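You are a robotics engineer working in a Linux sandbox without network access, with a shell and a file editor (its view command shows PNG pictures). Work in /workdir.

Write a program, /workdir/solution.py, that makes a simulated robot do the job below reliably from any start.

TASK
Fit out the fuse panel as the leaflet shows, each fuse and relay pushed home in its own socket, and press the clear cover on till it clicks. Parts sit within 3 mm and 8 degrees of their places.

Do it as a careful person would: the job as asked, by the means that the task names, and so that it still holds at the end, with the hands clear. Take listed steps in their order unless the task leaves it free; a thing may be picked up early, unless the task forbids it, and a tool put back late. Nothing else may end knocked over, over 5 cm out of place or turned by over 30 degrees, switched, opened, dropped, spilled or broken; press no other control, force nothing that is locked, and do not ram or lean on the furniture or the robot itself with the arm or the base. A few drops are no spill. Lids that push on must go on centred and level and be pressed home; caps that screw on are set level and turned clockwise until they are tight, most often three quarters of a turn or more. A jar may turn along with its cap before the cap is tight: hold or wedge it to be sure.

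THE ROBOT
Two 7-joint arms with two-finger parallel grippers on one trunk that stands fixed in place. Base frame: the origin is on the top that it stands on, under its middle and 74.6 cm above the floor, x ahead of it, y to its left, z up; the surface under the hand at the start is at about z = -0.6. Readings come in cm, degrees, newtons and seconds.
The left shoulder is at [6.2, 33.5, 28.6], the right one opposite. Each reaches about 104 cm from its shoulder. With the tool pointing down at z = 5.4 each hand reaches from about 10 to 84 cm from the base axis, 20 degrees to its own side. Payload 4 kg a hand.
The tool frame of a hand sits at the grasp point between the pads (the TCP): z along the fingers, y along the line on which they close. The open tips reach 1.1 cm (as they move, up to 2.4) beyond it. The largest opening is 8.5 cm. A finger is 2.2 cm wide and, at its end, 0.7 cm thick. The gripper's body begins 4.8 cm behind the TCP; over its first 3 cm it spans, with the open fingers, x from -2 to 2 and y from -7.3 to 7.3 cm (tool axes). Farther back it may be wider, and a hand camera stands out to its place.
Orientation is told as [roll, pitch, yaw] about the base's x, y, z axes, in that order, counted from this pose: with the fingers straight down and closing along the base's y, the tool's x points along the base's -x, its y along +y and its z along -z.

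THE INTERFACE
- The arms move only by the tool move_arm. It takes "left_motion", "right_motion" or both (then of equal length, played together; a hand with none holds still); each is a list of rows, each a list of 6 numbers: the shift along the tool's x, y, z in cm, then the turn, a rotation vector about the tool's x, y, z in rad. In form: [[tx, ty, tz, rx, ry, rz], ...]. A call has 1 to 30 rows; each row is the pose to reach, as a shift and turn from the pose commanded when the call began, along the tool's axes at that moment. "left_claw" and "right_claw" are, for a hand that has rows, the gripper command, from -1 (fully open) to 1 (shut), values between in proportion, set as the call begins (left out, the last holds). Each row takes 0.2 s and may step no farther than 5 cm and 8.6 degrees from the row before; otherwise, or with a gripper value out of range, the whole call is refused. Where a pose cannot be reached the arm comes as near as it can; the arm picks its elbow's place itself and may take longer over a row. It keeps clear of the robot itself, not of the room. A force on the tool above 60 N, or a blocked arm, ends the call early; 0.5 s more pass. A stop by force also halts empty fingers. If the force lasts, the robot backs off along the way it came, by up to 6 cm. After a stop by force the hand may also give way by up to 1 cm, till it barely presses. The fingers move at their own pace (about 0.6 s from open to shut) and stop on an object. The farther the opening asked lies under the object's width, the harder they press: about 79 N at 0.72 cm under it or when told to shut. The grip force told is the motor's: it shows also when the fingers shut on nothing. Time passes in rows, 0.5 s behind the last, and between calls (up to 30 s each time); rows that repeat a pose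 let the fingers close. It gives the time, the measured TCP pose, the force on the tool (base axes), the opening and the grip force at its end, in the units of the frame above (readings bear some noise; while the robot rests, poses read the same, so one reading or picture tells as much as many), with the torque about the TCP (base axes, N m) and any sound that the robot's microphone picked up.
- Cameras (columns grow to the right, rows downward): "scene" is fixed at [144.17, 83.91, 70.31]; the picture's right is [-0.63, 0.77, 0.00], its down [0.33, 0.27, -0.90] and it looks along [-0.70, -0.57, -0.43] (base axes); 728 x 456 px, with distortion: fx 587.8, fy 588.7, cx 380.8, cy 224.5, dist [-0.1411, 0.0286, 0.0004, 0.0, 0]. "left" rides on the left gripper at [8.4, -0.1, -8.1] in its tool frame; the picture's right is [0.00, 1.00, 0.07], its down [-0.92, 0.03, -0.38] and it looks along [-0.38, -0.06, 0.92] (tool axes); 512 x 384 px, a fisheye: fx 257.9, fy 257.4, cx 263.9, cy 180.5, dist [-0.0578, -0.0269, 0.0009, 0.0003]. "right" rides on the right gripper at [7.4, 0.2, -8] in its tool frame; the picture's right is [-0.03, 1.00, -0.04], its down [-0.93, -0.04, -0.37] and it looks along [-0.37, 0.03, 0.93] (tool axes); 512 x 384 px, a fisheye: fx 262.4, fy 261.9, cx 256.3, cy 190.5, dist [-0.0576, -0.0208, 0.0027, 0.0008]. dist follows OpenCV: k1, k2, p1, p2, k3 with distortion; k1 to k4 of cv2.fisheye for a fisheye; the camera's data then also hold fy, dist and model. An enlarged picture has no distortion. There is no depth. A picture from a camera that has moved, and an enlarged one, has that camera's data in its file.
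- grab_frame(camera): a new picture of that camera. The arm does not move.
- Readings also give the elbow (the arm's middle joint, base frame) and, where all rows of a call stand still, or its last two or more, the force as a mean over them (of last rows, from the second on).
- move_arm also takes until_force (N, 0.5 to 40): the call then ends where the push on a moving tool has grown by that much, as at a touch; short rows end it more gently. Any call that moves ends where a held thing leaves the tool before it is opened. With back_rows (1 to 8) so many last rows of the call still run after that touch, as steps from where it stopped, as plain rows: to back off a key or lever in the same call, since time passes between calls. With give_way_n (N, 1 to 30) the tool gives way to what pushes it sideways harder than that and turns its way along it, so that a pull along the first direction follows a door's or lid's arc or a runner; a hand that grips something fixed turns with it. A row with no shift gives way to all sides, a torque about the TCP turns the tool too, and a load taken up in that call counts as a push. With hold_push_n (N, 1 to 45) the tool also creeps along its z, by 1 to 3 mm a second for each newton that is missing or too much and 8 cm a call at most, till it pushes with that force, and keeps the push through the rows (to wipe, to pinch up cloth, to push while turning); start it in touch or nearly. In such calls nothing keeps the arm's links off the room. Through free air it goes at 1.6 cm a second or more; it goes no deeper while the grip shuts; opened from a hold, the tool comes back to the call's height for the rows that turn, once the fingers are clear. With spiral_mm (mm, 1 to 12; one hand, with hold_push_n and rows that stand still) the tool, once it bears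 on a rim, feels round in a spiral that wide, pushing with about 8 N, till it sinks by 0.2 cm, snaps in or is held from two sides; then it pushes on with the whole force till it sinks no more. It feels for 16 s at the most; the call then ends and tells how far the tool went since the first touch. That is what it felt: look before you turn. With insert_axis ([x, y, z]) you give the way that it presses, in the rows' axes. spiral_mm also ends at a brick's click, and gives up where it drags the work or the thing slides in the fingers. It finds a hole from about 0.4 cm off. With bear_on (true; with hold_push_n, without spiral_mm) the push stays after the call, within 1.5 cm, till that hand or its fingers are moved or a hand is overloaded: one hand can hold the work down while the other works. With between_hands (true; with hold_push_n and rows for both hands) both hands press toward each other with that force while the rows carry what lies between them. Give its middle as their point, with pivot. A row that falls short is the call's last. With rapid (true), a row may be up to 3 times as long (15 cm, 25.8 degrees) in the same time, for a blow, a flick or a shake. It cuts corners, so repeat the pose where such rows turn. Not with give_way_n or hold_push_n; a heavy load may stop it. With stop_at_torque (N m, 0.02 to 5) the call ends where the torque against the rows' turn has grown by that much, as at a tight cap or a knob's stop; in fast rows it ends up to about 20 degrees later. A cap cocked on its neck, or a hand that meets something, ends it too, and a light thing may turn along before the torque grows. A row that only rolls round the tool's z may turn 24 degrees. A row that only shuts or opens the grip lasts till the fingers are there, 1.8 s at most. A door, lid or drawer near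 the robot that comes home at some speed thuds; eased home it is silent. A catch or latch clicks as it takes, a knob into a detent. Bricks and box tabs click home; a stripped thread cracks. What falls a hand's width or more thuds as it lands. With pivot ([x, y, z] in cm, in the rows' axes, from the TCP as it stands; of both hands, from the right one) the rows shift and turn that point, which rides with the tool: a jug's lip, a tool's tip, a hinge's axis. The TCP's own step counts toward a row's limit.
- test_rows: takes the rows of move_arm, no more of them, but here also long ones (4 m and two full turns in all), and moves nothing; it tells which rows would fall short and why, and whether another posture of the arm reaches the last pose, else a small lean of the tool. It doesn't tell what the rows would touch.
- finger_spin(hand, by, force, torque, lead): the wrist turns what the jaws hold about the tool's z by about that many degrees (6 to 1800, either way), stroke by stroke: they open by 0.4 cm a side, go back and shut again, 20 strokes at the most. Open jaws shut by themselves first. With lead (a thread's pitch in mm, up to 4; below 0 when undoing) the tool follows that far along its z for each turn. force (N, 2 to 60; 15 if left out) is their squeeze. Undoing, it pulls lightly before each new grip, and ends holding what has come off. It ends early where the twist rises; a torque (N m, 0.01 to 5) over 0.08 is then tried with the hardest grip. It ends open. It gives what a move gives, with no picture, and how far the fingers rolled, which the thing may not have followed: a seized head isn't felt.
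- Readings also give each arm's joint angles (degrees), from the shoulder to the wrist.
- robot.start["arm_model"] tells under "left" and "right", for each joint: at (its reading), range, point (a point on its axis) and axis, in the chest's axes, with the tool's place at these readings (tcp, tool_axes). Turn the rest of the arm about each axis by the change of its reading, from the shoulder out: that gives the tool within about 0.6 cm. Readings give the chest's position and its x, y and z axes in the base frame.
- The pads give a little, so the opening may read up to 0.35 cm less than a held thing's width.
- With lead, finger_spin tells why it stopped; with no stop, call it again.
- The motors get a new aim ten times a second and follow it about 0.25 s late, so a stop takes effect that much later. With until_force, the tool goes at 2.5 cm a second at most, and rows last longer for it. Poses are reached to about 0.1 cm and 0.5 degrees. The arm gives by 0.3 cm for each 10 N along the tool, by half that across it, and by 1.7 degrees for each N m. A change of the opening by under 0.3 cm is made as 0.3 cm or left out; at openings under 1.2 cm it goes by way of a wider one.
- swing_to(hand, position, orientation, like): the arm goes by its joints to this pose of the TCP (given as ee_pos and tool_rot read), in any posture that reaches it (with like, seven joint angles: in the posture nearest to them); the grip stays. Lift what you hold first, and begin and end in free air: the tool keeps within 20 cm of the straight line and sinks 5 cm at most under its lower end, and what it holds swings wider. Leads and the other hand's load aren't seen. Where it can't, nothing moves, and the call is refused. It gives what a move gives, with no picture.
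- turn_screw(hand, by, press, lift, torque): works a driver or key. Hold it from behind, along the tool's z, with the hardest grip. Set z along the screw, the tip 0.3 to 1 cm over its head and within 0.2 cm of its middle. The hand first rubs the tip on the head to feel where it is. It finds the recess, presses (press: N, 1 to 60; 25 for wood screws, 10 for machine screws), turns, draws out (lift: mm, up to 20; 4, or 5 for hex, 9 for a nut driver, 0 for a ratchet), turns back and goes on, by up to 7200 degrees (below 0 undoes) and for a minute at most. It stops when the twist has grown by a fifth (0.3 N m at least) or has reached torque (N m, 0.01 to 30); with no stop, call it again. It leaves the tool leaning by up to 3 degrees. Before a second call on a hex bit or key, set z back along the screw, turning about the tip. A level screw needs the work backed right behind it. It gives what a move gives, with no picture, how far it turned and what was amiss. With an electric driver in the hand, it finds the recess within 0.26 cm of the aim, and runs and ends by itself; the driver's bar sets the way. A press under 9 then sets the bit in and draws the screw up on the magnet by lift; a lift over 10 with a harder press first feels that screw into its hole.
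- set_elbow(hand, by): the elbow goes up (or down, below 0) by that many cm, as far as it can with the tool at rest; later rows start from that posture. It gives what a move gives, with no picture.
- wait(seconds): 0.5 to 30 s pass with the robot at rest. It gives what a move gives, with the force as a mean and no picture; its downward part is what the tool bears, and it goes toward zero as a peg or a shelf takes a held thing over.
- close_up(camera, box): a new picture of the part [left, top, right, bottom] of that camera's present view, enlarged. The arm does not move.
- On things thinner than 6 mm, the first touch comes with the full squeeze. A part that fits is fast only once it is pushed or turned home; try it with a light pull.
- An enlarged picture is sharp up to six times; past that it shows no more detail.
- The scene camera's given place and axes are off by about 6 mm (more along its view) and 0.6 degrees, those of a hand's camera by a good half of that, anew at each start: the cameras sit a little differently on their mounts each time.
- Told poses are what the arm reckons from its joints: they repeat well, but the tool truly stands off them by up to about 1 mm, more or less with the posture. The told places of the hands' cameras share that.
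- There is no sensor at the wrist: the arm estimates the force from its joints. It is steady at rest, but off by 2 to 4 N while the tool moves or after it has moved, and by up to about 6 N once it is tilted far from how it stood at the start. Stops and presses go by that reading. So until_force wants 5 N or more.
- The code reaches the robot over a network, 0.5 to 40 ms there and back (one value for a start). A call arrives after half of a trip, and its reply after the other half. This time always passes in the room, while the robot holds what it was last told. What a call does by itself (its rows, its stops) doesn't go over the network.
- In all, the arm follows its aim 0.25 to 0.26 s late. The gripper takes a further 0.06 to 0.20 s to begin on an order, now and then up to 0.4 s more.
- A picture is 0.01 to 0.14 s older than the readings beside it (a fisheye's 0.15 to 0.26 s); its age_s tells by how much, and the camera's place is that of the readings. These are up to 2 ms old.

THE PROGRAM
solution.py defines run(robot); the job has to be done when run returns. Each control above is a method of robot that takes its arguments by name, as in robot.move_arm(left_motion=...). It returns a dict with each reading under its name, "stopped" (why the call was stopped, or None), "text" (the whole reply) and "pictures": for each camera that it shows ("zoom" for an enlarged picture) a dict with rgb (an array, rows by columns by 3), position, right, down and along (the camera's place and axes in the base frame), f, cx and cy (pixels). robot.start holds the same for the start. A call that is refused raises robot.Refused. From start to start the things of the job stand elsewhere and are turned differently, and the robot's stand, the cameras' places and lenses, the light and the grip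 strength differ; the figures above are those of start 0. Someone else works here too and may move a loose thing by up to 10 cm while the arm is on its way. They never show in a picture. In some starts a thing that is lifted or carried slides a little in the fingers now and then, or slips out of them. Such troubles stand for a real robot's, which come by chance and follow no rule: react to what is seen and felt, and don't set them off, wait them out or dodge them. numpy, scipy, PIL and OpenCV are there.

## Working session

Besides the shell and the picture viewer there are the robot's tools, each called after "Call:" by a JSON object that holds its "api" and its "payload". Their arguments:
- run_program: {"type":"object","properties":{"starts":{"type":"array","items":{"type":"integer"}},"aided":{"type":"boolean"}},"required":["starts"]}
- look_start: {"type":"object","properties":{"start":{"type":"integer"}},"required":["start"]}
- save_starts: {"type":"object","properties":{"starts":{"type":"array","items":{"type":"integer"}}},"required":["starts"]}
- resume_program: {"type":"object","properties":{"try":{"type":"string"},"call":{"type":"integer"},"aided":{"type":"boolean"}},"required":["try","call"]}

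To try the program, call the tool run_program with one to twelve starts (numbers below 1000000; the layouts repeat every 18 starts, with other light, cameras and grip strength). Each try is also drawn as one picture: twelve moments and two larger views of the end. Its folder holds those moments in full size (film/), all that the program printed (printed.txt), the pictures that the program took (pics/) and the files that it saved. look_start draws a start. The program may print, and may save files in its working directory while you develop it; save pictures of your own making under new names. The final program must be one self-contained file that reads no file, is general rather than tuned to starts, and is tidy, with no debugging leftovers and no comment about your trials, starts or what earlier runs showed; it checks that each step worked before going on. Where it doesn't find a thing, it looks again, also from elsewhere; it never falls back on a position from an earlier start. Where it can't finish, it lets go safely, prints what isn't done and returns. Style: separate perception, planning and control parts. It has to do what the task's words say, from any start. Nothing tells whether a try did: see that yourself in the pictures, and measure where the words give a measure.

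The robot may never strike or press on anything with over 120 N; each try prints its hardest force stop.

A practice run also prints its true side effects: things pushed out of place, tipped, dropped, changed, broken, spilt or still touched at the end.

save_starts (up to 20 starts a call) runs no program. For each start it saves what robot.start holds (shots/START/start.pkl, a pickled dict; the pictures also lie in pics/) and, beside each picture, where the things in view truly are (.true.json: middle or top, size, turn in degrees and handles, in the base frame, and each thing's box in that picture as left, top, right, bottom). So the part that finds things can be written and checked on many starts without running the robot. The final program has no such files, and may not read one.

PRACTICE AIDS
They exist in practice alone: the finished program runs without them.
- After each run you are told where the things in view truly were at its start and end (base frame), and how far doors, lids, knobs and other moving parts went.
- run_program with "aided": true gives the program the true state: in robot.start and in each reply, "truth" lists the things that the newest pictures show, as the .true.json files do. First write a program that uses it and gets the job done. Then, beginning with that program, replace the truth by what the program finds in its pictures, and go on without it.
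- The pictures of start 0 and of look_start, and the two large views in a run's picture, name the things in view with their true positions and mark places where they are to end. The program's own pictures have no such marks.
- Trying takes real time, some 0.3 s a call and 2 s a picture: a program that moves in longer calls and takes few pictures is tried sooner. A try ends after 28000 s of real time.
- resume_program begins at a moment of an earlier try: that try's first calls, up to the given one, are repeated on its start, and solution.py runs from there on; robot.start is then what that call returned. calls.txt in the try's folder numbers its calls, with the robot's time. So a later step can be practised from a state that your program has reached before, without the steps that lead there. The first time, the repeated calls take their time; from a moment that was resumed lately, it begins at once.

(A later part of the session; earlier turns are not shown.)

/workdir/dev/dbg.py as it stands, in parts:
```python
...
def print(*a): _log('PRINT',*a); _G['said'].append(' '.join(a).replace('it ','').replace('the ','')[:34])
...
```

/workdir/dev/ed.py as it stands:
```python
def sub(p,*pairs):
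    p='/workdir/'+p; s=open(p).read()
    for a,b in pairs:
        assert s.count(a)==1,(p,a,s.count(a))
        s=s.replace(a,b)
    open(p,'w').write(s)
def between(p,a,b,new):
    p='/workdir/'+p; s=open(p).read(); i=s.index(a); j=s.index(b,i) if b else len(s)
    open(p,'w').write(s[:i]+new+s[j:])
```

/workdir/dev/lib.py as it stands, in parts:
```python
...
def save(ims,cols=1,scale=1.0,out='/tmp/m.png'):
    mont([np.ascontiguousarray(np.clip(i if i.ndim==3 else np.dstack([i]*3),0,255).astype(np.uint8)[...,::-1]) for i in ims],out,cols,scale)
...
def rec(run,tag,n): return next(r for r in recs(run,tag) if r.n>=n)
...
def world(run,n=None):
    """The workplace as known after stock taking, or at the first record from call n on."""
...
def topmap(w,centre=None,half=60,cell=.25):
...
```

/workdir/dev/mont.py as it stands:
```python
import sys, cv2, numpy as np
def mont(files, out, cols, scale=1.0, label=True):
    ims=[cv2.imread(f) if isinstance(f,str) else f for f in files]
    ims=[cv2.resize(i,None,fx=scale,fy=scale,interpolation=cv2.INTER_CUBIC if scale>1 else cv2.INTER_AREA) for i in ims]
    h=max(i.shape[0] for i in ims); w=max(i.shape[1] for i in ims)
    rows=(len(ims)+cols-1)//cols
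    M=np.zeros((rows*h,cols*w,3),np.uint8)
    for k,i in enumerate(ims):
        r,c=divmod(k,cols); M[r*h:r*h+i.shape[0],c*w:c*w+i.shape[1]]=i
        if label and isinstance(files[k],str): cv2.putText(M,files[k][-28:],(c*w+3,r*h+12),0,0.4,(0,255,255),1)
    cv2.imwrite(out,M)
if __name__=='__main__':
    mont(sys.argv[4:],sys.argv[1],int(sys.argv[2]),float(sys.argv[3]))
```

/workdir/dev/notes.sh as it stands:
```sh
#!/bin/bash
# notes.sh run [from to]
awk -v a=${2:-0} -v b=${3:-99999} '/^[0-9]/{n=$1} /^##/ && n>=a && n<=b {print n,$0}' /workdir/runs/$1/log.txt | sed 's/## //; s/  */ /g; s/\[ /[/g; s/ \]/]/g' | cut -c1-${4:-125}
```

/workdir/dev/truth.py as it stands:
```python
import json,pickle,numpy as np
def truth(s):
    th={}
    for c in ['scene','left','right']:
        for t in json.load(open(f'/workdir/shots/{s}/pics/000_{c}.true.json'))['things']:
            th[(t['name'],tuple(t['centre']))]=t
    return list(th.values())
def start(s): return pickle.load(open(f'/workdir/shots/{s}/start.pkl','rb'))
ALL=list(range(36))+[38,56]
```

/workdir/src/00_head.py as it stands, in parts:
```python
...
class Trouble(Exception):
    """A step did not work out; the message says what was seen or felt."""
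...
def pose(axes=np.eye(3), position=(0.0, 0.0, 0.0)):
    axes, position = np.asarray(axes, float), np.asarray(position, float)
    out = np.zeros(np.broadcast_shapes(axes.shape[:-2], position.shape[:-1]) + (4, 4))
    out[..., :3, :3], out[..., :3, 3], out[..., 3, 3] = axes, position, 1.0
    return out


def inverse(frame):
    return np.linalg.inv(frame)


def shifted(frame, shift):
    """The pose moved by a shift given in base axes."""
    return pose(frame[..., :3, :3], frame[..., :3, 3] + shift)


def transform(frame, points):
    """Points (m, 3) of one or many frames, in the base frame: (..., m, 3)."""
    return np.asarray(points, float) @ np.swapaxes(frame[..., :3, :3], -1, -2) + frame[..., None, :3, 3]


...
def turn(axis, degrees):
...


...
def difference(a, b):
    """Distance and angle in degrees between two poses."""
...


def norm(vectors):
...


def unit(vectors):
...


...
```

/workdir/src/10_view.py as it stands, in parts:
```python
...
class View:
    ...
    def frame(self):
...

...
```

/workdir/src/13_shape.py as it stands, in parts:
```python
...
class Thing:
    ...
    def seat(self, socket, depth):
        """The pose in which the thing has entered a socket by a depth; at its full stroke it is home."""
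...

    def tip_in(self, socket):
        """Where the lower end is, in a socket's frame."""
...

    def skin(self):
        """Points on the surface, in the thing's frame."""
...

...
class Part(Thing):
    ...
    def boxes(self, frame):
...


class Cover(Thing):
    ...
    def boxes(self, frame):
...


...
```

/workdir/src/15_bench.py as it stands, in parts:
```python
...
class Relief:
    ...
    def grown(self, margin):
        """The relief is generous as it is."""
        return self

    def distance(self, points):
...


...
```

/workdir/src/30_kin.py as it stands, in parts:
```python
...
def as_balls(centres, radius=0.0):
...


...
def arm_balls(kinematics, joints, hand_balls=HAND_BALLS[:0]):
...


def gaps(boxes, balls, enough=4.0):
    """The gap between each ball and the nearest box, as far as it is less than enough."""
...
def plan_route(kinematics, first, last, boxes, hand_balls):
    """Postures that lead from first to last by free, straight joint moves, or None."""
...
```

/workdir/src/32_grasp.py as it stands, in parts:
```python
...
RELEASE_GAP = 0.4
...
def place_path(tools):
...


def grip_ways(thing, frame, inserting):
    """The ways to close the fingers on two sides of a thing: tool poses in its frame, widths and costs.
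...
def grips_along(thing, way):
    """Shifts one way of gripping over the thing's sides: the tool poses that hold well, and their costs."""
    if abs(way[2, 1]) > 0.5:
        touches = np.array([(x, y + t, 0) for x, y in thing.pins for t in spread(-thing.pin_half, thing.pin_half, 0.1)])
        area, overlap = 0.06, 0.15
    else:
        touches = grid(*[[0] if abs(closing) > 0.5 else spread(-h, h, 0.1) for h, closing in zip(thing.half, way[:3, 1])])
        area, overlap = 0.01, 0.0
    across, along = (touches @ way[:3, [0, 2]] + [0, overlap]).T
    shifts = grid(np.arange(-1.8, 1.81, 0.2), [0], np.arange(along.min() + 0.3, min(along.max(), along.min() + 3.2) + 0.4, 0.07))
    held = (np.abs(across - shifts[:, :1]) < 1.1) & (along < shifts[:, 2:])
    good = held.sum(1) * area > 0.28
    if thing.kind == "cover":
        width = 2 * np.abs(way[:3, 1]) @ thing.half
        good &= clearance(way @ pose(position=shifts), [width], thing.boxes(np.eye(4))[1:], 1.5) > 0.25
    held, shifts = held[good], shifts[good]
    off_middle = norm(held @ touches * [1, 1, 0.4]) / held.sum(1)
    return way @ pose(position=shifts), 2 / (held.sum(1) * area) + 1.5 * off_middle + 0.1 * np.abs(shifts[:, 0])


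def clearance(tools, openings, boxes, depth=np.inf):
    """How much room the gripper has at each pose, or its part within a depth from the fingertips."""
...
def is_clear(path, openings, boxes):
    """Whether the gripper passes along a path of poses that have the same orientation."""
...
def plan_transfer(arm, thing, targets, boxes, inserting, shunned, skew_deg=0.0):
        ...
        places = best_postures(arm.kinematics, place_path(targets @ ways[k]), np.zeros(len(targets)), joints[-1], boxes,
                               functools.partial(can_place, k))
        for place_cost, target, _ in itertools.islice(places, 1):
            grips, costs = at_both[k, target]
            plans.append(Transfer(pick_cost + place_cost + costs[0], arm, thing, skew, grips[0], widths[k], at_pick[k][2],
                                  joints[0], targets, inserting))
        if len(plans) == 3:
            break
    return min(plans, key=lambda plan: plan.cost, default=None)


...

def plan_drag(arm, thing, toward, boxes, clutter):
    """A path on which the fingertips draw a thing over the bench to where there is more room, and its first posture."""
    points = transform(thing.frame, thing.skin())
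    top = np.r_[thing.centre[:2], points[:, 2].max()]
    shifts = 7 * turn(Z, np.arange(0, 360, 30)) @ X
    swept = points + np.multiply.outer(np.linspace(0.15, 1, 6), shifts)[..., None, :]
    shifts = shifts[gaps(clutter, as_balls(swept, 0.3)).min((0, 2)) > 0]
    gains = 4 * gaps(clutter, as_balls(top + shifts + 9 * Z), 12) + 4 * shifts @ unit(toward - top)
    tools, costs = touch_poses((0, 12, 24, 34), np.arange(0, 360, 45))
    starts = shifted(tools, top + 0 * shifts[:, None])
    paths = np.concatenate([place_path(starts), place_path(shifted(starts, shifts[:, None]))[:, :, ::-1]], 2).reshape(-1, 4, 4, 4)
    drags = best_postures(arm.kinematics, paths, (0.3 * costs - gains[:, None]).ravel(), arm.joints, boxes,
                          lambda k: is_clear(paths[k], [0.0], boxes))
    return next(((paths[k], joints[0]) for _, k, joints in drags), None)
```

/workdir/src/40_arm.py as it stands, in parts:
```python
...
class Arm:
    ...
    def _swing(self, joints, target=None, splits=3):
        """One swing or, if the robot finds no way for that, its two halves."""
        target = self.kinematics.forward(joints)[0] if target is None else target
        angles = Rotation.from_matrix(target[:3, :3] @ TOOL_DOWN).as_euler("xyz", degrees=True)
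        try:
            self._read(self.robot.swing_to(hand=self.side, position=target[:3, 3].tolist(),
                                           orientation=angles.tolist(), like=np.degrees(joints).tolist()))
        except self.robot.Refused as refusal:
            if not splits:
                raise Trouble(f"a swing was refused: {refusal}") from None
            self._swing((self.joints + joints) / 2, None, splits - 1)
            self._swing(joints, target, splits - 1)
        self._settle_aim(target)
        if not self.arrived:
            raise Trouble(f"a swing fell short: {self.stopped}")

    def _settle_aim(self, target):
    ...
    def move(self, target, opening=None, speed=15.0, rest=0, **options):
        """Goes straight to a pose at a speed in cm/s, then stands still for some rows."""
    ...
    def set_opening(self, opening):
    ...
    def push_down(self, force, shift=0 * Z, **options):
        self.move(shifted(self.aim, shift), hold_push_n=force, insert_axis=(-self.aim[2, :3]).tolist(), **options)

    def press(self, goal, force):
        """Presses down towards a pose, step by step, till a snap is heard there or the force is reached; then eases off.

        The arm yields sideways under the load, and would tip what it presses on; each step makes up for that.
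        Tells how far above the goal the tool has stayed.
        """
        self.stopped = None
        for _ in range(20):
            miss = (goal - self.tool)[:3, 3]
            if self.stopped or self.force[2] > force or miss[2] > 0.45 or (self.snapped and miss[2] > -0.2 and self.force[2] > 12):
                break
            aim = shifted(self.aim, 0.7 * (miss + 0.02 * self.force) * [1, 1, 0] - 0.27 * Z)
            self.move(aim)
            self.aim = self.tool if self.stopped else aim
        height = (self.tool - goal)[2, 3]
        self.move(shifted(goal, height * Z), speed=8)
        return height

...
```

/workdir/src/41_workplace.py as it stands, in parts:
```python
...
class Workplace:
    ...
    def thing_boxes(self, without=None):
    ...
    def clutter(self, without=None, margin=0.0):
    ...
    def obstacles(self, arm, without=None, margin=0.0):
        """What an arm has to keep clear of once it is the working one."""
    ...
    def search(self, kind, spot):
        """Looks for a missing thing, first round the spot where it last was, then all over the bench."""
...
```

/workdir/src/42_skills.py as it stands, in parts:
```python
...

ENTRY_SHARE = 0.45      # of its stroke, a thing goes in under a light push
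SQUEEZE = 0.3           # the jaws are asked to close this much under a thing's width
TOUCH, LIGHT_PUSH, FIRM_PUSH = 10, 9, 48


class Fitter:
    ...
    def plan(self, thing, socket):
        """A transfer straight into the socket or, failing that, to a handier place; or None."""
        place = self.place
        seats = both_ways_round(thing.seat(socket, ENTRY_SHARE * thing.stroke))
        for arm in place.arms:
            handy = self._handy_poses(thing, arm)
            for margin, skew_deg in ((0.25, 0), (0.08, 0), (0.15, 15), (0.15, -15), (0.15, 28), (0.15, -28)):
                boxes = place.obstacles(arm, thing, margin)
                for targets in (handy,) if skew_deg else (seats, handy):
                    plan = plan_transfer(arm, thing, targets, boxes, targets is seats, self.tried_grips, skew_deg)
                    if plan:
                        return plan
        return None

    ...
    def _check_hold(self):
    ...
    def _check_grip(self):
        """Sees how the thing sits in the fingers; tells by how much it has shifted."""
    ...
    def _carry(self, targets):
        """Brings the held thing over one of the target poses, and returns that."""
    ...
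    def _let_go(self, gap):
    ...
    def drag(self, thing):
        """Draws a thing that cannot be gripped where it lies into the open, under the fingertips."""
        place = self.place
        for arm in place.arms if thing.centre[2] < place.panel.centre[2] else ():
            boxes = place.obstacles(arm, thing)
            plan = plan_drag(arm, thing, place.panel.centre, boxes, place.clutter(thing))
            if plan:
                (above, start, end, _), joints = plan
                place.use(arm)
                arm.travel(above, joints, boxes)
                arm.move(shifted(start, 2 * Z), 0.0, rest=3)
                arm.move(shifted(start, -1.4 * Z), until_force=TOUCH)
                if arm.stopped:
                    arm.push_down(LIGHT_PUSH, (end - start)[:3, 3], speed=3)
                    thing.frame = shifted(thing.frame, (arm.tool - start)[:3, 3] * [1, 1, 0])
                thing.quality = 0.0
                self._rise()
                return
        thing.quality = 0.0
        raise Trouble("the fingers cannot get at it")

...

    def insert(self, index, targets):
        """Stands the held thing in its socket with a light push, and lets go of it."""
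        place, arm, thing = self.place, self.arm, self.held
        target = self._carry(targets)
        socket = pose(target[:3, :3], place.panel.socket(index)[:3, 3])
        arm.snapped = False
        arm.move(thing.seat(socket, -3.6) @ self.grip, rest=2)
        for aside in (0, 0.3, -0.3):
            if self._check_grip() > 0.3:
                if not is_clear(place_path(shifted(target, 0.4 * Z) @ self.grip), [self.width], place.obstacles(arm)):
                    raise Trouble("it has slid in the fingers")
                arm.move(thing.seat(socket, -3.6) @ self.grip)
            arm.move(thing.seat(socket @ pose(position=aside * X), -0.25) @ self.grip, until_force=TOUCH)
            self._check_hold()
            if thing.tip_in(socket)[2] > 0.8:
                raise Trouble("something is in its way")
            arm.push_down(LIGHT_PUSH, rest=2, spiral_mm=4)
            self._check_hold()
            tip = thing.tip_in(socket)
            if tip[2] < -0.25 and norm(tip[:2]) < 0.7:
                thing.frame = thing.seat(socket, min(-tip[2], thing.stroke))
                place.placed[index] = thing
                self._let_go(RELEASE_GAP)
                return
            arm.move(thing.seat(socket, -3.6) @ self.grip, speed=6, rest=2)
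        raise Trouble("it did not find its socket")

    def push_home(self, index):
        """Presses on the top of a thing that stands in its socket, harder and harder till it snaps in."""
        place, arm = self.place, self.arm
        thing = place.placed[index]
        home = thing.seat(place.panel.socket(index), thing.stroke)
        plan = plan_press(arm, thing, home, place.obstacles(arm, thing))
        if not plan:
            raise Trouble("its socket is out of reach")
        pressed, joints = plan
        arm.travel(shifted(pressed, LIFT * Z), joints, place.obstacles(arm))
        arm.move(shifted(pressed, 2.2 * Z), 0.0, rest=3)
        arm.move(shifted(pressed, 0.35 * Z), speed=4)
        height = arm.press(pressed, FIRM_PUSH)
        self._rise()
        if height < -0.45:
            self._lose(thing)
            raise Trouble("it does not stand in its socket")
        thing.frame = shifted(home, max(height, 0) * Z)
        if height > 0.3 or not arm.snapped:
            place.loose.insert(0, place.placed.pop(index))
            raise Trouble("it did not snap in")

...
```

```bash
cd /workdir && cat > dev/e.py <<'E'
from ed import *
sub('src/42_skills.py',
('''ENTRY_SHARE = 0.45      # of its stroke, a thing goes in under a light push
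SQUEEZE = 0.3           # the jaws are asked to close this much under a thing's width
TOUCH, LIGHT_PUSH, FIRM_PUSH = 10, 9, 48
''','''ENTRY_DEPTH = 0.6                       # this deep in its socket, a thing stands by itself
SQUEEZE, FIRM_SQUEEZE = 0.3, 0.75       # the jaws are asked to close this much under a thing's width
TOUCH, LIGHT_PUSH, ENTRY_PUSH, FIRM_PUSH = 10, 9, 19, 48
'''),
('ENTRY_SHARE * thing.stroke','min(ENTRY_DEPTH, 0.5 * thing.stroke)'))
between('src/42_skills.py','    def insert(self, index, targets):','    def push_home(self, index):','''    def _push_in(self, socket):
        """Pushes the held thing straight down; tells whether it has entered the socket."""
        arm, thing = self.arm, self.held
        self._check_hold()
        arm.press(shifted(arm.aim, -(thing.tip_in(socket)[2] + ENTRY_DEPTH) * Z), ENTRY_PUSH, 0.0)
        self._check_hold()
        tip = thing.tip_in(socket)
        return tip[2] < -0.33 and norm(tip[:2]) < 0.7

    def _enter(self, socket):
        """Pushes the held thing in with a firm grip; if it stands on the rim, feels for the mouth."""
        self.arm.set_opening(self.width - FIRM_SQUEEZE)
        if self._push_in(socket):
            return True
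        self.arm.push_down(LIGHT_PUSH, rest=2, spiral_mm=4)
        return self._push_in(socket)

    def insert(self, index, targets):
        """Stands the held thing in its socket, and lets go of it."""
        place, arm, thing = self.place, self.arm, self.held
        target = self._carry(targets)
        socket = pose(target[:3, :3], place.panel.socket(index)[:3, 3])
        arm.snapped = False
        arm.move(thing.seat(socket, -3.6) @ self.grip, rest=2)
        for aside in (0, 0.3, -0.3):
            if self._check_grip() > 0.3:
                if not is_clear(place_path(shifted(target, 0.4 * Z) @ self.grip), [self.width], place.obstacles(arm)):
                    raise Trouble("it has slid in the fingers")
                arm.move(thing.seat(socket, -3.6) @ self.grip)
            arm.move(thing.seat(socket @ pose(position=aside * X), -0.25) @ self.grip, until_force=TOUCH)
            self._check_hold()
            if thing.tip_in(socket)[2] > 0.8:
                raise Trouble("something is in its way")
            if self._enter(socket):
                thing.frame = target
                place.placed[index] = thing
                self._let_go(RELEASE_GAP)
                return
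            arm.move(thing.seat(socket, -3.6) @ self.grip, self.width - SQUEEZE, speed=6, rest=2)
        raise Trouble("it did not find its socket")

''')
sub('src/40_arm.py',
('''        self._settle_aim(target)
        if "hold_push_n" in options:
            self.aim = self.tool
''','''        self._settle_aim(target)
'''),
('''        self.move(shifted(self.aim, shift), hold_push_n=force, insert_axis=(-self.aim[2, :3]).tolist(), **options)

    def press(self, goal, force):
        """Presses down towards a pose, step by step, till a snap is heard there or the force is reached; then eases off.
''','''        """Pushes with a steady force. That leaves the motors' aim unknown; a swing on the spot sets it anew."""
        self.move(shifted(self.aim, shift), hold_push_n=force, insert_axis=(-self.aim[2, :3]).tolist(), **options)
        self._swing(self.joints, self.tool, 0)

    def press(self, goal, force, beyond):
        """Presses down, step by step, till a snap is heard at the goal, the tool is beyond it or the force is reached.
'''),
('miss[2] > 0.45','miss[2] > beyond'),
("Tells how far above the goal the tool has stayed.","Then it eases off, and tells how far above the goal the tool has stayed."))
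sub('src/42_skills.py',('arm.press(pressed, FIRM_PUSH)','arm.press(pressed, FIRM_PUSH, 0.45)'))
E
cd dev && python -c "import os;os.chdir('..');import sys;sys.path.insert(0,'dev');exec(open('dev/e.py').read())"; cd ..; grep -n "def push_home" src/42_skills.py; cat dev/ed.py; sed -n 1,200p dev/lib.py; dev/notes.sh 018_start4 | grep -n "40 A" | head -12
```

```text
215:    def push_home(self, index):
def sub(p,*pairs):
    p='/workdir/'+p; s=open(p).read()
    for a,b in pairs:
        assert s.count(a)==1,(p,a,s.count(a))
        s=s.replace(a,b)
    open(p,'w').write(s)
def between(p,a,b,new):
    p='/workdir/'+p; s=open(p).read(); i=s.index(a); j=s.index(b,i) if b else len(s)
    open(p,'w').write(s[:i]+new+s[j:])
import glob as _g, sys, pickle, json, time, os
sys.path.insert(0,'/workdir/dev')
for _f in sorted(_g.glob('/workdir/src/*.py')): exec(compile(open(_f).read(),_f,'exec'))
from truth import truth, start, ALL
from mont import mont
np.set_printoptions(precision=3,suppress=True,linewidth=200)
def load(f): return pickle.load(open(f,'rb'))
def save(ims,cols=1,scale=1.0,out='/tmp/m.png'):
    mont([np.ascontiguousarray(np.clip(i if i.ndim==3 else np.dstack([i]*3),0,255).astype(np.uint8)[...,::-1]) for i in ims],out,cols,scale)
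if os.path.exists('/tmp/m.png'): os.remove('/tmp/m.png')
def unpack(d):
    v=View.__new__(View); v.__dict__.update(d); v.rgb=cv2.imdecode(d['rgb'],1); return v
def data(s):
    D=load(sorted(_g.glob(f'/workdir/runs/*_start{s}/data.pkl'))[-1]); D['views']=[(t,c,unpack(v),a) for t,c,v,a in D['views']]; return D
SETS=[18,1,20,3,4,5,6,7,8,27,10,15,16]
def caldata(s):
    D=data(s); p,m=load(f'/workdir/dev/cal_{s}.pkl'); p=Panel(*p); C={c:Camera() for c in m}
    for t,c,v,a in D['views']: v.camera=C[c]; C[c].mount=m[c]; v.arms=a; v.tag=t
    for c in C: C[c].palette=Palette([x[2] for x in D['views'] if x[0]=='cal' and x[1]==c],p)
    return p,[x[2] for x in D['views']]
KIND=dict(twenty='20 A',thirty='30 A',forty='40 A',fifty='50 A',sixty='60 A',pump='pump',fan='fan',horn='horn')
def kind_of(t): return KIND[t['name'].split()[0]]
def draw(v,shape,F,c=None,r=3.5,n=160):
    c=F[:3,3] if c is None else c
    P=Patch(v,c,n//2,r/(n//2)); im=P.rgb.copy(); w=shape.edge_weights(shape.edges,transform(inverse(F),[v.position]))
    for u in P.cells(transform(F,shape.edges[w>0,0])-c)+n//2: cv2.circle(im,(int(u[0]+.5),int(u[1]+.5)),0,(255,0,255),1)
    return im
def versus(shape,F,t):
    c=transform(F,[[0,0,-shape.stroke/2]])[0]; tilt=np.degrees(np.arccos(np.clip(F[2,2],-1,1)))
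    return c-t['centre'],tilt-t['tilt']
def unpack2(d):
    v=View.__new__(View); v.__dict__.update(d); v.rgb=cv2.imdecode(d['rgb'],1); v.camera=Camera(); v.camera.mount=d['camera'][0]
    v.camera.palette=Palette.__new__(Palette); v.camera.palette.__dict__.update(d['camera'][1]); return v
class Rec: pass
def recs(run,tag):
    for f in sorted(_g.glob(f'/workdir/runs/{run}/v*_{tag}.pkl')):
        r=Rec(); r.__dict__.update(load(f)); r.n=int(os.path.basename(f)[1:5]); r.run=f.split('/')[-2]; r.views=[unpack2(v) for v in r.views]; r.panel=Panel(*r.panel)
        if hasattr(r,'thing'):
            k,h,F=r.thing; r.thing=Cover(r.panel.scale) if k=='cover' else Part(k,r.panel.scale,h); r.thing.frame=F
        yield r
def rec(run,tag,n): return next(r for r in recs(run,tag) if r.n>=n)
def text(im,t): cv2.putText(im,str(t),(2,11),0,.38,(255,255,0),1); return im
class FakeRobot:
    def __init__(s,n): s.start=start(n)
def mk(k,h,F,scale):
    t=Cover(scale) if k=='cover' else Part(k,scale,h); t.frame=F; t.quality=.7; return t
def world(run,n=None):
    """The workplace as known after stock taking, or at the first record from call n on."""
    s=int(run.split('start')[1]); w=Workplace(FakeRobot(s if s in ALL else s%18)); S=load(f'/workdir/runs/{run}/stock.pkl'); r=rec(run,'survey',0); w.views=r.views
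    p=w.panel=Panel(*S['panel']); w.labels=S['labels']; w.loose=[mk(k,h,F,p.scale) for k,h,F,q in S['loose']]
    w.floor=[Box.between(np.eye(4),(-200,-200,-20),(200,200,p.bench+.05))]; w._map_fixtures(r.views,w.loose)
    if n:
        r=rec(run,'*',n); w.loose=[mk(k,h,F,p.scale) for k,h,F,l in r.known if l]
        w.placed={min(range(17),key=lambda i:norm(p.socket(i)[:2,3]-F[:2,3])):mk(k,h,F,p.scale) for k,h,F,l in r.known if not l}
    A={a.side:a for a in w.arms}; w.arms=[A[side] for side,j in r.joints]
    for side,j in r.joints: A[side].joints=j; A[side].tool=A[side].aim=A[side].kinematics.forward(j)[0]
    w.arm=w.arms[0]; return w
def topmap(w,centre=None,half=60,cell=.25):
    p=w.panel; c=p.centre if centre is None else centre; s=np.arange(-half,half,cell); G=sheet(pose(position=[c[0],c[1],p.bench]),s,-s); M=[]
    for v in w.views:
        o,m=v.sample(v.rgb,G); o=o.astype(np.float32); o[~m]=np.nan; M.append(o)
    import warnings; warnings.simplefilter('ignore')
    im=np.nan_to_num(np.nanmedian(M,0))
    for h,c in ((.5,(255,0,0)),(6,(255,160,0)),(12,(255,255,0)),(23,(0,0,255))):
        m=gaps(w.fixtures+w.stand,np.concatenate([G+h*Z,0*G[...,:1]],-1))<0; im[m&~ndimage.binary_erosion(m)]=c
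    return im
3:71 inspect 40 A q0.78 2 [66.9 42. 0.2] vs forty d[0.01 0.02 -0.] tilt 90/90 0.0
81:419 plan 40 A [66.9 65.6 0.2] left relocate y tilt 0 skew 0 cost 5
82:421 look 40 A q0.72 dtip[0. 0.04 -0.01] rot[-0. -0. -0.] vs forty d[0.01 0.07 0.05] tilt 90/90
83:426 hand 40 A q0.79 dtip[-0.02 0.01 -0.01] rot[0.2 -0.1 0.] vs forty d[0.02 -0.01 0.04] tilt 90/90
84:432 plan 40 A [72.1 14.6 0.2] left insert y tilt 55 skew 0 cost 17
85:434 look 40 A q0.75 dtip[0. -0.01 0.03] rot[-0.3 -0. -0.] vs forty d[0. 0. -0.] tilt 90/90
86:439 hand 40 A q0.89 dtip[0.01 -0.02 -0.02] rot[-0.1 -0.1 0.] vs forty d[-0.04 0.01 0.06] tilt 90/90
87:444 hand 40 A q0.96 dtip[0.04 -0.01 -0.16] rot[0.1 -0. -0.] vs forty d[-0.05 0.04 0.04] tilt 0/1
88:449 inserted 4 40 A -0.94
90:460 plan 40 A [66.9 42. 0.2] NONE
91:460 PRINT 40 A: the fingers cannot get at it
92:464 inspect 40 A q0.78 2 [66.9 42. 0.2] vs forty d[0. 0.02 -0.01] tilt 90/90 0.0
```

```bash
cd /workdir && cat > dev/t50.py <<'E'
exec(open('/workdir/dev/lib.py').read())
w=world('018_start4',464); t=next(t for t in w.loose if t.kind=='40 A')
r=rec('018_start4','inspect',464)
save([topmap(w,t.centre,16,.08)]+[cv2.resize(v.rgb,(400,400)) for v in r.views],3)
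print(t.frame, transform(inverse(w.panel.frame),[t.centre]))
E
python dev/t50.py
```

```text
[[ 0.    -0.763  0.647 66.928]
 [-0.    -0.647 -0.763 42.031]
 [ 1.     0.    -0.     0.195]
 [ 0.     0.     0.     1.   ]] [[14.375 -2.465 -2.933]]
```

View /tmp/m.png

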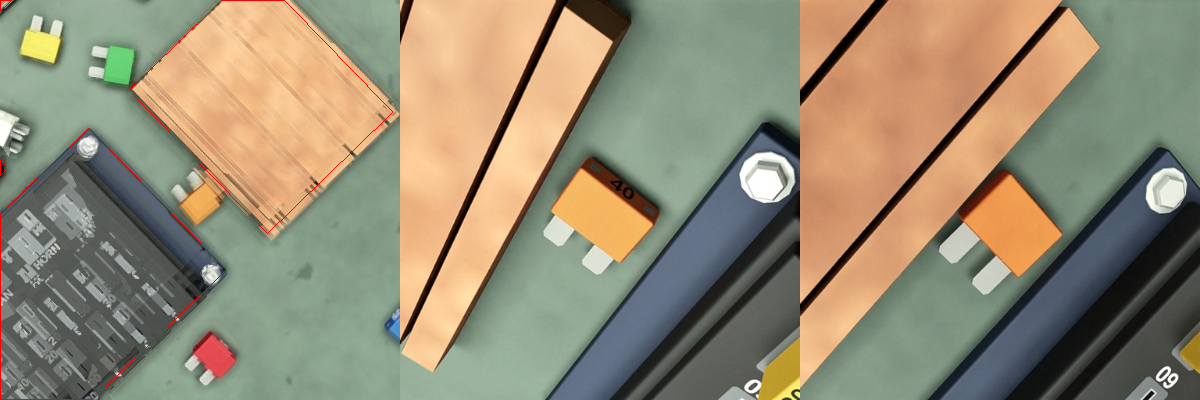

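```bash
cd /workdir && cat src/15_bench.py | sed -n 1,60p; cat > dev/t50.py <<'E'
exec(open('/workdir/dev/lib.py').read())
w=world('018_start4',464); t=next(t for t in w.loose if t.kind=='40 A')
R=w.fixtures[-1]
for y in np.arange(-3,3.1,.5):
    P=transform(t.frame,[[0,y,0]])[0]; zs=np.arange(0,6,.1); pts=np.c_[0*zs+P[0],0*zs+P[1],w.panel.bench+zs]
    print(y,'relief %.1f'%((R.distance(pts)<0).sum()*.1),'panel %.1f'%((gaps(w.panel.boxes(),as_balls(pts))<0).sum()*.1),end=' | ')
arm=w.arms[0]; ways,widths,costs=grip_ways(t,t.frame,False)
for k in range(len(ways)):
    T=t.frame@ways[k]; tilt=np.degrees(np.arccos(-T[2,2]))
    if abs(ways[k][2,1])>.5 and tilt<12:
        g,c=grips_along(t,ways[k]); out=[]
        for name,b in (('relief',[R.grown(.08)]),('panel',[b.grown(.08) for b in w.panel.boxes()]),('things',w.thing_boxes(t)),('floor',w.floor)):
            out.append(clearance(t.frame@g,[widths[k],widths[k]+.6],b))
        out=np.array(out); j=out.min(0).argmax(); print('\n',k,round(tilt),len(g),out[:,j],g[j][:3,3],end='')
E
python dev/t50.py
```

```text
# ======================================================================================
# Perception: what else stands on the bench
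# ======================================================================================

RACK_HEIGHT = 1.65


def share_of_views(views, masks, points):
    """For each point, the share of the views that show it in which it lies in their mask."""
    values, shown = zip(*(view.sample(np.float32(mask), points) for view, mask in zip(views, masks)))
    return np.sum(np.multiply(values, shown), 0) / np.maximum(np.sum(shown, 0), 1)


def footprints(boxes, points, margin):
    """Which points of a level sheet have one of the boxes near them or up to 4 cm above."""
    return np.any([gaps(boxes, as_balls(points + lift * Z, margin)) < 0 for lift in (0, 2, 4)], 0)


def find_racks(views, panel, solids):
    """Boxes for the low wooden racks."""
    cell = 0.25
    height = RACK_HEIGHT * panel.scale
    xs, ys = np.arange(-55, 55, cell), np.arange(-35, 35, cell)
    level = pose(panel.frame[:3, :3], [*panel.centre[:2], panel.bench])
    points = sheet(level, xs, ys, height)
    wood = share_of_views(views, [Colours(view, view.rgb).wood for view in views], points) > 0.6
    wood[wood] = ~footprints(solids, points[wood], 0.9)
    wood = ndimage.binary_opening(ndimage.binary_closing(wood, np.ones((4, 4))), np.ones((4, 4)))
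    racks = []
    for outline in cv2.findContours(np.uint8(wood), cv2.RETR_EXTERNAL, cv2.CHAIN_APPROX_SIMPLE)[0]:
        middle, size, yaw_deg = cv2.minAreaRect(np.float32(outline * cell + [xs[0], ys[0]]))
        if 30 < np.prod(size) < 400 and cv2.contourArea(outline) * cell ** 2 > 0.7 * np.prod(size):
            racks.append(Box(level @ pose(turn(Z, yaw_deg), [*middle, 0]), [*np.add(size, cell) / 2, height]))
    return racks


class Relief:
    """Stands in for all that has no model: where the bench is not seen, something solid is assumed.

    It is taken to rise steeply from its rim; a large pale thing is a leaflet that leans back from its foot.
    """
    CELL, HIGHEST = 0.6, 24.0

    def __init__(self, views, panel, solids):
        xs, ys, zs = (np.arange(low, high, self.CELL) for low, high in ((-75, 75), (-60, 60), (0, 34)))
        level = pose(panel.frame[:3, :3], [*panel.centre[:2], panel.bench])
        self.to_cells = inverse(level @ pose(self.CELL * np.eye(3), [xs[0], ys[0], 0]))
        points = sheet(level, xs, ys)
        colours = [Colours(view, cv2.GaussianBlur(view.rgb, (0, 0), 1.5)) for view in views]
        taken = share_of_views(views, [c.bench for c in colours], points) < 0.15
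        taken = ~ndimage.binary_opening(~taken, np.ones((3, 3)))
        taken[taken] = ~footprints(solids, points[taken], 2.0)
        taken = ndimage.binary_opening(taken, np.ones((2, 2)))
        depths = ndimage.distance_transform_edt(taken)
        leaflets = taken & (share_of_views(views, [c.pale for c in colours], points) > 0.5)
        leaflets = ndimage.binary_opening(ndimage.binary_closing(leaflets, np.ones((12, 12))) & taken, np.ones((12, 12)))
        behind = ndimage.maximum_filter1d(leaflets, 51, axis=0, origin=25).cumsum(0)
        behind *= np.diff(behind, axis=0, prepend=0)
        depths = np.maximum(depths, ndimage.maximum_filter1d(behind, 7, axis=1))
        self.heights = np.where(depths > 0, np.minimum(1.0 + 1.8 * self.CELL * depths, self.HIGHEST), -1)
-3.0 relief 0.0 panel 0.0 | -2.5 relief 0.0 panel 0.0 | -2.0 relief 0.0 panel 0.0 | -1.5 relief 0.0 panel 0.0 | -1.0 relief 0.0 panel 0.0 | -0.5 relief 0.0 panel 0.0 | 0.0 relief 0.0 panel 0.0 | 0.5 relief 0.0 panel 0.0 | 1.0 relief 0.0 panel 0.0 | 1.5 relief 0.0 panel 0.0 | 2.0 relief 0.0 panel 0.0 | 2.5 relief 0.0 panel 0.7 | 3.0 relief 0.0 panel 0.7 | 
 47 10 144 [ 1.     0.15   1.    -0.029] [ 2.095  0.443 -0.629]
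 48 5 95 [ 1.     0.147  1.    -0.037] [ 2.018  0.627 -0.629]
 49 0 38 [ 1.    -0.036  1.    -0.113] [ 1.854  1.    -0.629]
 50 5 95 [1.   1.   1.   0.05] [ 2.105 -1.623 -0.629]
 51 10 144 [1.   1.   1.   0.11] [ 2.234 -1.231 -0.629]
 74 10 144 [ 1.     0.15   1.    -0.029] [ 2.095  0.443 -0.629]
 75 5 95 [ 1.     0.147  1.    -0.037] [ 2.018  0.627 -0.629]
 76 0 38 [ 1.    -0.036  1.    -0.113] [ 1.854  1.    -0.629]
 77 5 95 [1.   1.   1.   0.05] [ 2.105 -1.623 -0.629]
 78 10 144 [1.   1.   1.   0.11] [ 2.234 -1.231 -0.629]
```

```bash
cd /workdir && cat > dev/e.py <<'E'
from ed import *
sub('src/32_grasp.py',
('area, overlap = 0.06, 0.15','area, overlap, least = 0.06, 0.15, 0.08'),
('area, overlap = 0.01, 0.0','area, overlap, least = 0.01, 0.0, 0.3'),
('np.arange(along.min() + 0.3,','np.arange(along.min() + least,'),
('def plan_drag(arm, thing, toward, boxes, clutter):','def plan_drag(arm, thing, panel, boxes, clutter):'),
('''    shifts = 7 * turn(Z, np.arange(0, 360, 30)) @ X
''','''    shifts = 7 * turn(Z, np.arange(0, 360, 30)) @ panel.frame[:3, 0]
'''),
('''    shifts = shifts[gaps(clutter, as_balls(swept, 0.3)).min((0, 2)) > 0]
''','''    shifts = shifts[gaps(clutter, as_balls(swept)).min((0, 2)) > gaps(clutter, as_balls(points), 0.6).min() - 0.3]
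'''),
('unit(toward - top)','unit(panel.centre - top)'))
sub('src/42_skills.py',('plan_drag(arm, thing, place.panel.centre,','plan_drag(arm, thing, place.panel,'))
E
(cd dev && python e.py); cat > dev/t50.py <<'E'
exec(open('/workdir/dev/lib.py').read())
w=world('018_start4',464); t=next(t for t in w.loose if t.kind=='40 A')
f=Fitter(w); t0=time.time(); r=f.plan(t,w.panel.socket(7))
print(time.time()-t0, r and (r.arm.side,r.inserting,r.grip,r.opening,r.cost,difference(r.skew,np.eye(4))))
a=w.arms[0]; t0=time.time(); d=plan_drag(a,t,w.panel,w.obstacles(a,t),w.clutter(t)); print(time.time()-t0,d and d[0][:,:3,3])
print(gaps(w.clutter(t),as_balls(transform(t.frame,t.skin()))).min())
E
python dev/t50.py; dev/notes.sh 018_start13 | grep -n "horn" | head -8
```

```text
4.554369688034058 ('left', False, array([[-0.   ,  0.   , -1.   ,  2.074],
       [-1.   ,  0.   ,  0.   ,  0.   ],
       [ 0.   ,  1.   ,  0.   , -0.629],
       [ 0.   ,  0.   ,  0.   ,  1.   ]]), np.float64(4.689279353921677), np.float64(13.19802400310325), (np.float64(0.0), np.float64(0.0)))
0.13751602172851562 [[66.928 42.031 12.035]
 [66.928 42.031  3.035]
 [62.06  47.061  3.035]
 [62.06  47.061 12.035]]
0.4855918221542872
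5:84 inspect horn q0.74 2 [23.5 9.6 0.3] vs horn d[0.01 0.1 0.06] tilt 90/90 0.42
6:84 stock 17 [50.58 35.43 2.39] 47.42 0.95 -0.85 50 20 30 60 40 20 30 40 20 50 30 60 pump fan horn fan cover
31:194 plan horn [23.5 9.6 0.3] left insert y tilt 45 skew 0 cost 25
32:194 PRINT horn: no free way for the arm
33:194 plan horn [23.5 9.6 0.3] left insert y tilt 45 skew 0 cost 25
34:194 PRINT horn: no free way for the arm
35:194 plan horn [23.5 9.6 0.3] left insert y tilt 45 skew 0 cost 25
36:194 PRINT horn: no free way for the arm
```

```bash
cd /workdir && cat > dev/t51.py <<'E'
exec(open('/workdir/dev/lib.py').read())
import re
w=world('018_start13',180); t=next(t for t in w.loose if t.kind=='horn'); a=w.arms[0]
l=next(l for l in open('runs/018_start13/log.txt') if l.startswith('194 ')); a.joints=np.radians(eval(re.search(r'q(\[[^]]*\])',l).group(1)))
f=Fitter(w); r=f.plan(t,w.panel.socket(14)); B=w.obstacles(a)
print(np.degrees(a.joints),np.degrees(r.joints),np.degrees(a.kinematics.limits).T,sep='\n')
b=arm_balls(a.kinematics,r.joints,a.hand_balls); print(np.c_[b,gaps(B,b)][[0,4,8,11,14,16,17,18,24,25,26]].round(1))
for b in w.stand: print(b.frame[:3,3],b.half,b.radius)
t0=time.time(); print(plan_route(a.kinematics,a.joints,r.joints,B,a.hand_balls),time.time()-t0)
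E
python dev/t51.py
```

```text
[-30.  33. -26.  94.  16.  57.  41.]
[-113.629  -47.915  137.85   115.292 -127.01   -83.379   -0.275]
[[-175. -126. -175.    2. -175. -117. -175.]
 [ 175.  126.  175.  145.  175.  117.  175.]]
[[10.1 21.3 40.   6.   4. ]
 [16.9  4.  57.1  6.   4. ]
 [ 8.7 -1.7 44.9  5.4  4. ]
 [ 0.6 -7.4 32.8  5.4  1.9]
 [ 4.8 -4.3 27.5  4.8  2.8]
 [ 9.1 -1.2 22.2  4.8  4. ]
 [16.   9.4 10.4  2.4  4. ]
 [21.2  2.3 10.4  2.4  4. ]
 [17.5  5.  23.7  3.3  4. ]
 [11.   3.4 25.   3.6  4. ]
 [14.  -0.7 25.   3.6  4. ]]
[0. 0. 3.] [3. 0. 0.] 6.5
[-3.5  0.   9.5] [9.5 3.  1.5] 0.0
[-8.  0. 40.] [31.048  0.     0.   ] 2.5
[ 6.013 32.988 14.28 ] [14.28  0.    0.  ] 5.2
[ 6.013 32.988 -1.   ] [5.5 5.5 1.6] 0.0
[  5.987 -33.012  14.28 ] [14.28  0.    0.  ] 5.2
[  5.987 -33.012  -1.   ] [5.5 5.5 1.6] 0.0
None 2.239305019378662
```

```bash
cd /workdir && cat > dev/e.py <<'E'
from ed import *
sub('src/32_grasp.py',
('''    return min(plans, key=lambda plan: plan.cost, default=None)
''','''    plans.sort(key=lambda plan: plan.cost)
    return next((plan for plan in plans if plan_route(arm.kinematics, arm.joints, plan.joints, boxes, arm.hand_balls)), None)
'''))
E
(cd dev && python e.py); cat > dev/t51.py <<'E'
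exec(open('/workdir/dev/lib.py').read())
import re
w=world('018_start13',180); t=next(t for t in w.loose if t.kind=='horn'); a=w.arms[0]
l=next(l for l in open('runs/018_start13/log.txt') if l.startswith('194 ')); a.joints=np.radians(eval(re.search(r'q(\[[^]]*\])',l).group(1)))
t0=time.time();f=Fitter(w); r=f.plan(t,w.panel.socket(14)); print(time.time()-t0,r.arm.side,r.inserting,r.cost,np.degrees(r.joints))
E
python dev/t51.py; grep -h "PRINT" runs/018_*/log.txt | sed 's/.*: //' | sort | uniq -c; grep -c "stop" runs/018_*/log.txt; grep -h "stop" runs/018_*/log.txt | sed 's/.*q\[[^]]*\]//' | cut -c1-160
```

```text
4.582272291183472 left False 5.144373335706592 [ 14.798  31.096  -0.    119.11  -31.819  57.872 -27.249]
      4 ## PRINT All relays and fuses are home, and the cover is on.
      1 ## PRINT TIMEOUT
      1 40 A, cover
      1 50 A, cover
      1 horn, 40 A, cover
      1 it did not snap in
      2 it does not look as expected
     19 it does not stand in its socket
      4 it has slipped out of the fingers
     11 it is nowhere to be seen
      2 it lies a little differently
     14 no free way for the arm
     14 the fingers cannot get at it
      4 the fingers did not close on it
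runs/018_start11/log.txt:3
runs/018_start12/log.txt:5
runs/018_start13/log.txt:9
runs/018_start15/log.txt:10
runs/018_start2/log.txt:2
runs/018_start4/log.txt:5
runs/018_start6/log.txt:7
runs/018_start7/log.txt:1
 ['the left tool went since the first touch: [0.0, 0.03, -0.34]', 'stopped in row 3 (left hand): it sank and bears again, or is held from two sides; the command
 ['heard: snap', 'stopped in row 1 (left hand): the force on the tool passed its limit at 60 N (the readings are from after the stop); the commanded pose is now
 ['the left tool went since the first touch: [-0.04, 0.01, -0.11]', 'heard: snap', 'stopped in row 3 (left hand): it sank and bears again, or is held from two s
 ["stopped in row 2 (left hand): the force on the tool changed by as much as was asked; the commanded pose now lies on the row's line, as far along as the tool 
 ['the left tool went since the first touch: [-0.09, -0.05, -0.38]', 'stopped in row 3 (left hand): it sank and bears again, or is held from two sides; the comm
 ['the left tool went since the first touch: [0.09, -0.03, -0.28]', 'stopped in row 3 (left hand): it sank and bears again, or is held from two sides; the comma
 ['the left tool went since the first touch: [-0.02, 0.2, -0.28]', 'stopped in row 3 (left hand): it sank and bears again, or is held from two sides; the comman
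 ['the left tool went since the first touch: [-0.13, 0.09, -0.29]', 'stopped in row 3 (left hand): it sank and bears again, or is held from two sides; the comma
 ['the left tool went since the first touch: [-0.18, -0.08, -0.24]', 'stopped in row 3 (left hand): it sank and bears again, or is held from two sides; the comm
 ['the left tool went since the first touch: [-0.06, 0.0, -0.61]', 'stopped in row 3 (left hand): it sank and bears again, or is held from two sides; the comman
 ['heard: snap', 'stopped in row 1 (left hand): the force on the tool passed its limit at 60 N (the readings are from after the stop); the commanded pose is now
 ['the left tool went since the first touch: [-0.01, 0.08, -0.38]', 'stopped in row 3 (left hand): it sank and bears again, or is held from two sides; the comma
 ['the left tool went since the first touch: [-0.11, 0.05, -0.61]', 'stopped in row 3 (left hand): it sank and bears again, or is held from two sides; the comma
 ['heard: snap', 'stopped in row 1 (left hand): the force on the tool passed its limit at 60 N (the readings are from after the stop); the commanded pose is now
 ['the left tool went since the first touch: [0.06, 0.04, -0.15]', 'stopped in row 3 (left hand): it sank and bears again, or is held from two sides; the comman
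 ['the left tool went since the first touch: [-0.01, -0.02, -0.24]', 'stopped in row 3 (left hand): it sank and bears again, or is held from two sides; the comm
 ['the left tool went since the first touch: [-0.1, -0.11, -0.42]', 'stopped in row 3 (left hand): it sank and bears again, or is held from two sides; the comma
 ['the left tool went since the first touch: [0.02, 0.09, -0.36]', 'stopped in row 3 (left hand): it sank and bears again, or is held from two sides; the comman
 ["stopped in row 2 (right hand): the force on the tool changed by as much as was asked; the commanded pose now lies on the row's line, as far along as the tool
 ["stopped in row 2 (right hand): the force on the tool changed by as much as was asked; the commanded pose now lies on the row's line, as far along as the tool
 ['the left tool went since the first touch: [0.08, 0.08, -0.39]', 'stopped in row 3 (left hand): it sank and bears again, or is held from two sides; the comman
 ['the left tool went since the first touch: [0.04, 0.02, -0.41]', 'stopped in row 3 (left hand): it sank and bears again, or is held from two sides; the comman
 ['the left tool went since the first touch: [-0.1, -0.03, -0.57]', 'stopped in row 3 (left hand): it sank and bears again, or is held from two sides; the comma
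 ['the left tool went since the first touch: [-0.15, 0.0, -0.6]', 'stopped in row 3 (left hand): it sank and bears again, or is held from two sides; the command
 ['the left tool went since the first touch: [-0.11, -0.07, -0.56]', 'stopped in row 3 (left hand): it sank and bears again, or is held from two sides; the comm
 ['the left tool went since the first touch: [0.18, 0.0, -0.56]', 'stopped in row 3 (left hand): it sank and bears again, or is held from two sides; the command
 ['stopped in row 7 (left hand): the held thing left the tool; the commanded pose is now the measured one']
 ['the left tool went since the first touch: [-0.19, -0.08, -0.46]', 'stopped in row 3 (left hand): it sank and bears again, or is held from two sides; the comm
 ['the left tool went since the first touch: [-0.04, 0.01, -0.1]', 'heard: snap', 'stopped in row 3 (left hand): it sank and bears again, or is held from two si
 ["stopped in row 1 (left hand): the force on the tool changed by as much as was asked; the commanded pose now lies on the row's line, as far along as the tool 
 ['the left tool went since the first touch: [-0.06, -0.08, -0.52]', 'stopped in row 3 (left hand): it sank and bears again, or is held from two sides; the comm
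 ['the left tool went since the first touch: [-0.06, -0.03, -0.56]', 'stopped in row 3 (left hand): it sank and bears again, or is held from two sides; the comm
 ['the left tool went since the first touch: [-0.01, -0.02, -0.56]', 'stopped in row 3 (left hand): it sank and bears again, or is held from two sides; the comm
 ['the left tool went since the first touch: [-0.44, -0.27, -0.78]', 'stopped in row 3 (left hand): it sank and bears again, or is held from two sides; the comm
 ['stopped in row 4 (left hand): the held thing left the tool; the commanded pose is now the measured one']
 ['heard: snap', 'stopped in row 1 (left hand): the force on the tool passed its limit at 60 N (the readings are from after the stop); the commanded pose is now
 ['stopped in row 6 (left hand): the held thing left the tool; the commanded pose is now the measured one']
 ["stopped in row 2 (left hand): the force on the tool changed by as much as was asked; the commanded pose now lies on the row's line, as far along as the tool 
 ['the left tool went since the first touch: [-0.07, 0.13, -0.93]', 'stopped in row 3 (left hand): it sank and bears again, or is held from two sides; the comma
 ['the left tool went since the first touch: [0.07, 0.15, -0.71]', 'stopped in row 3 (left hand): it sank and bears again, or is held from two sides; the comman
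 ['heard: thud', 'stopped (left hand): the held thing left the tool; the commanded pose is now the measured one']
 ['the left tool went since the first touch: [0.13, 0.09, -0.57]', 'stopped in row 3 (left hand): it sank and bears again, or is held from two sides; the comman
```

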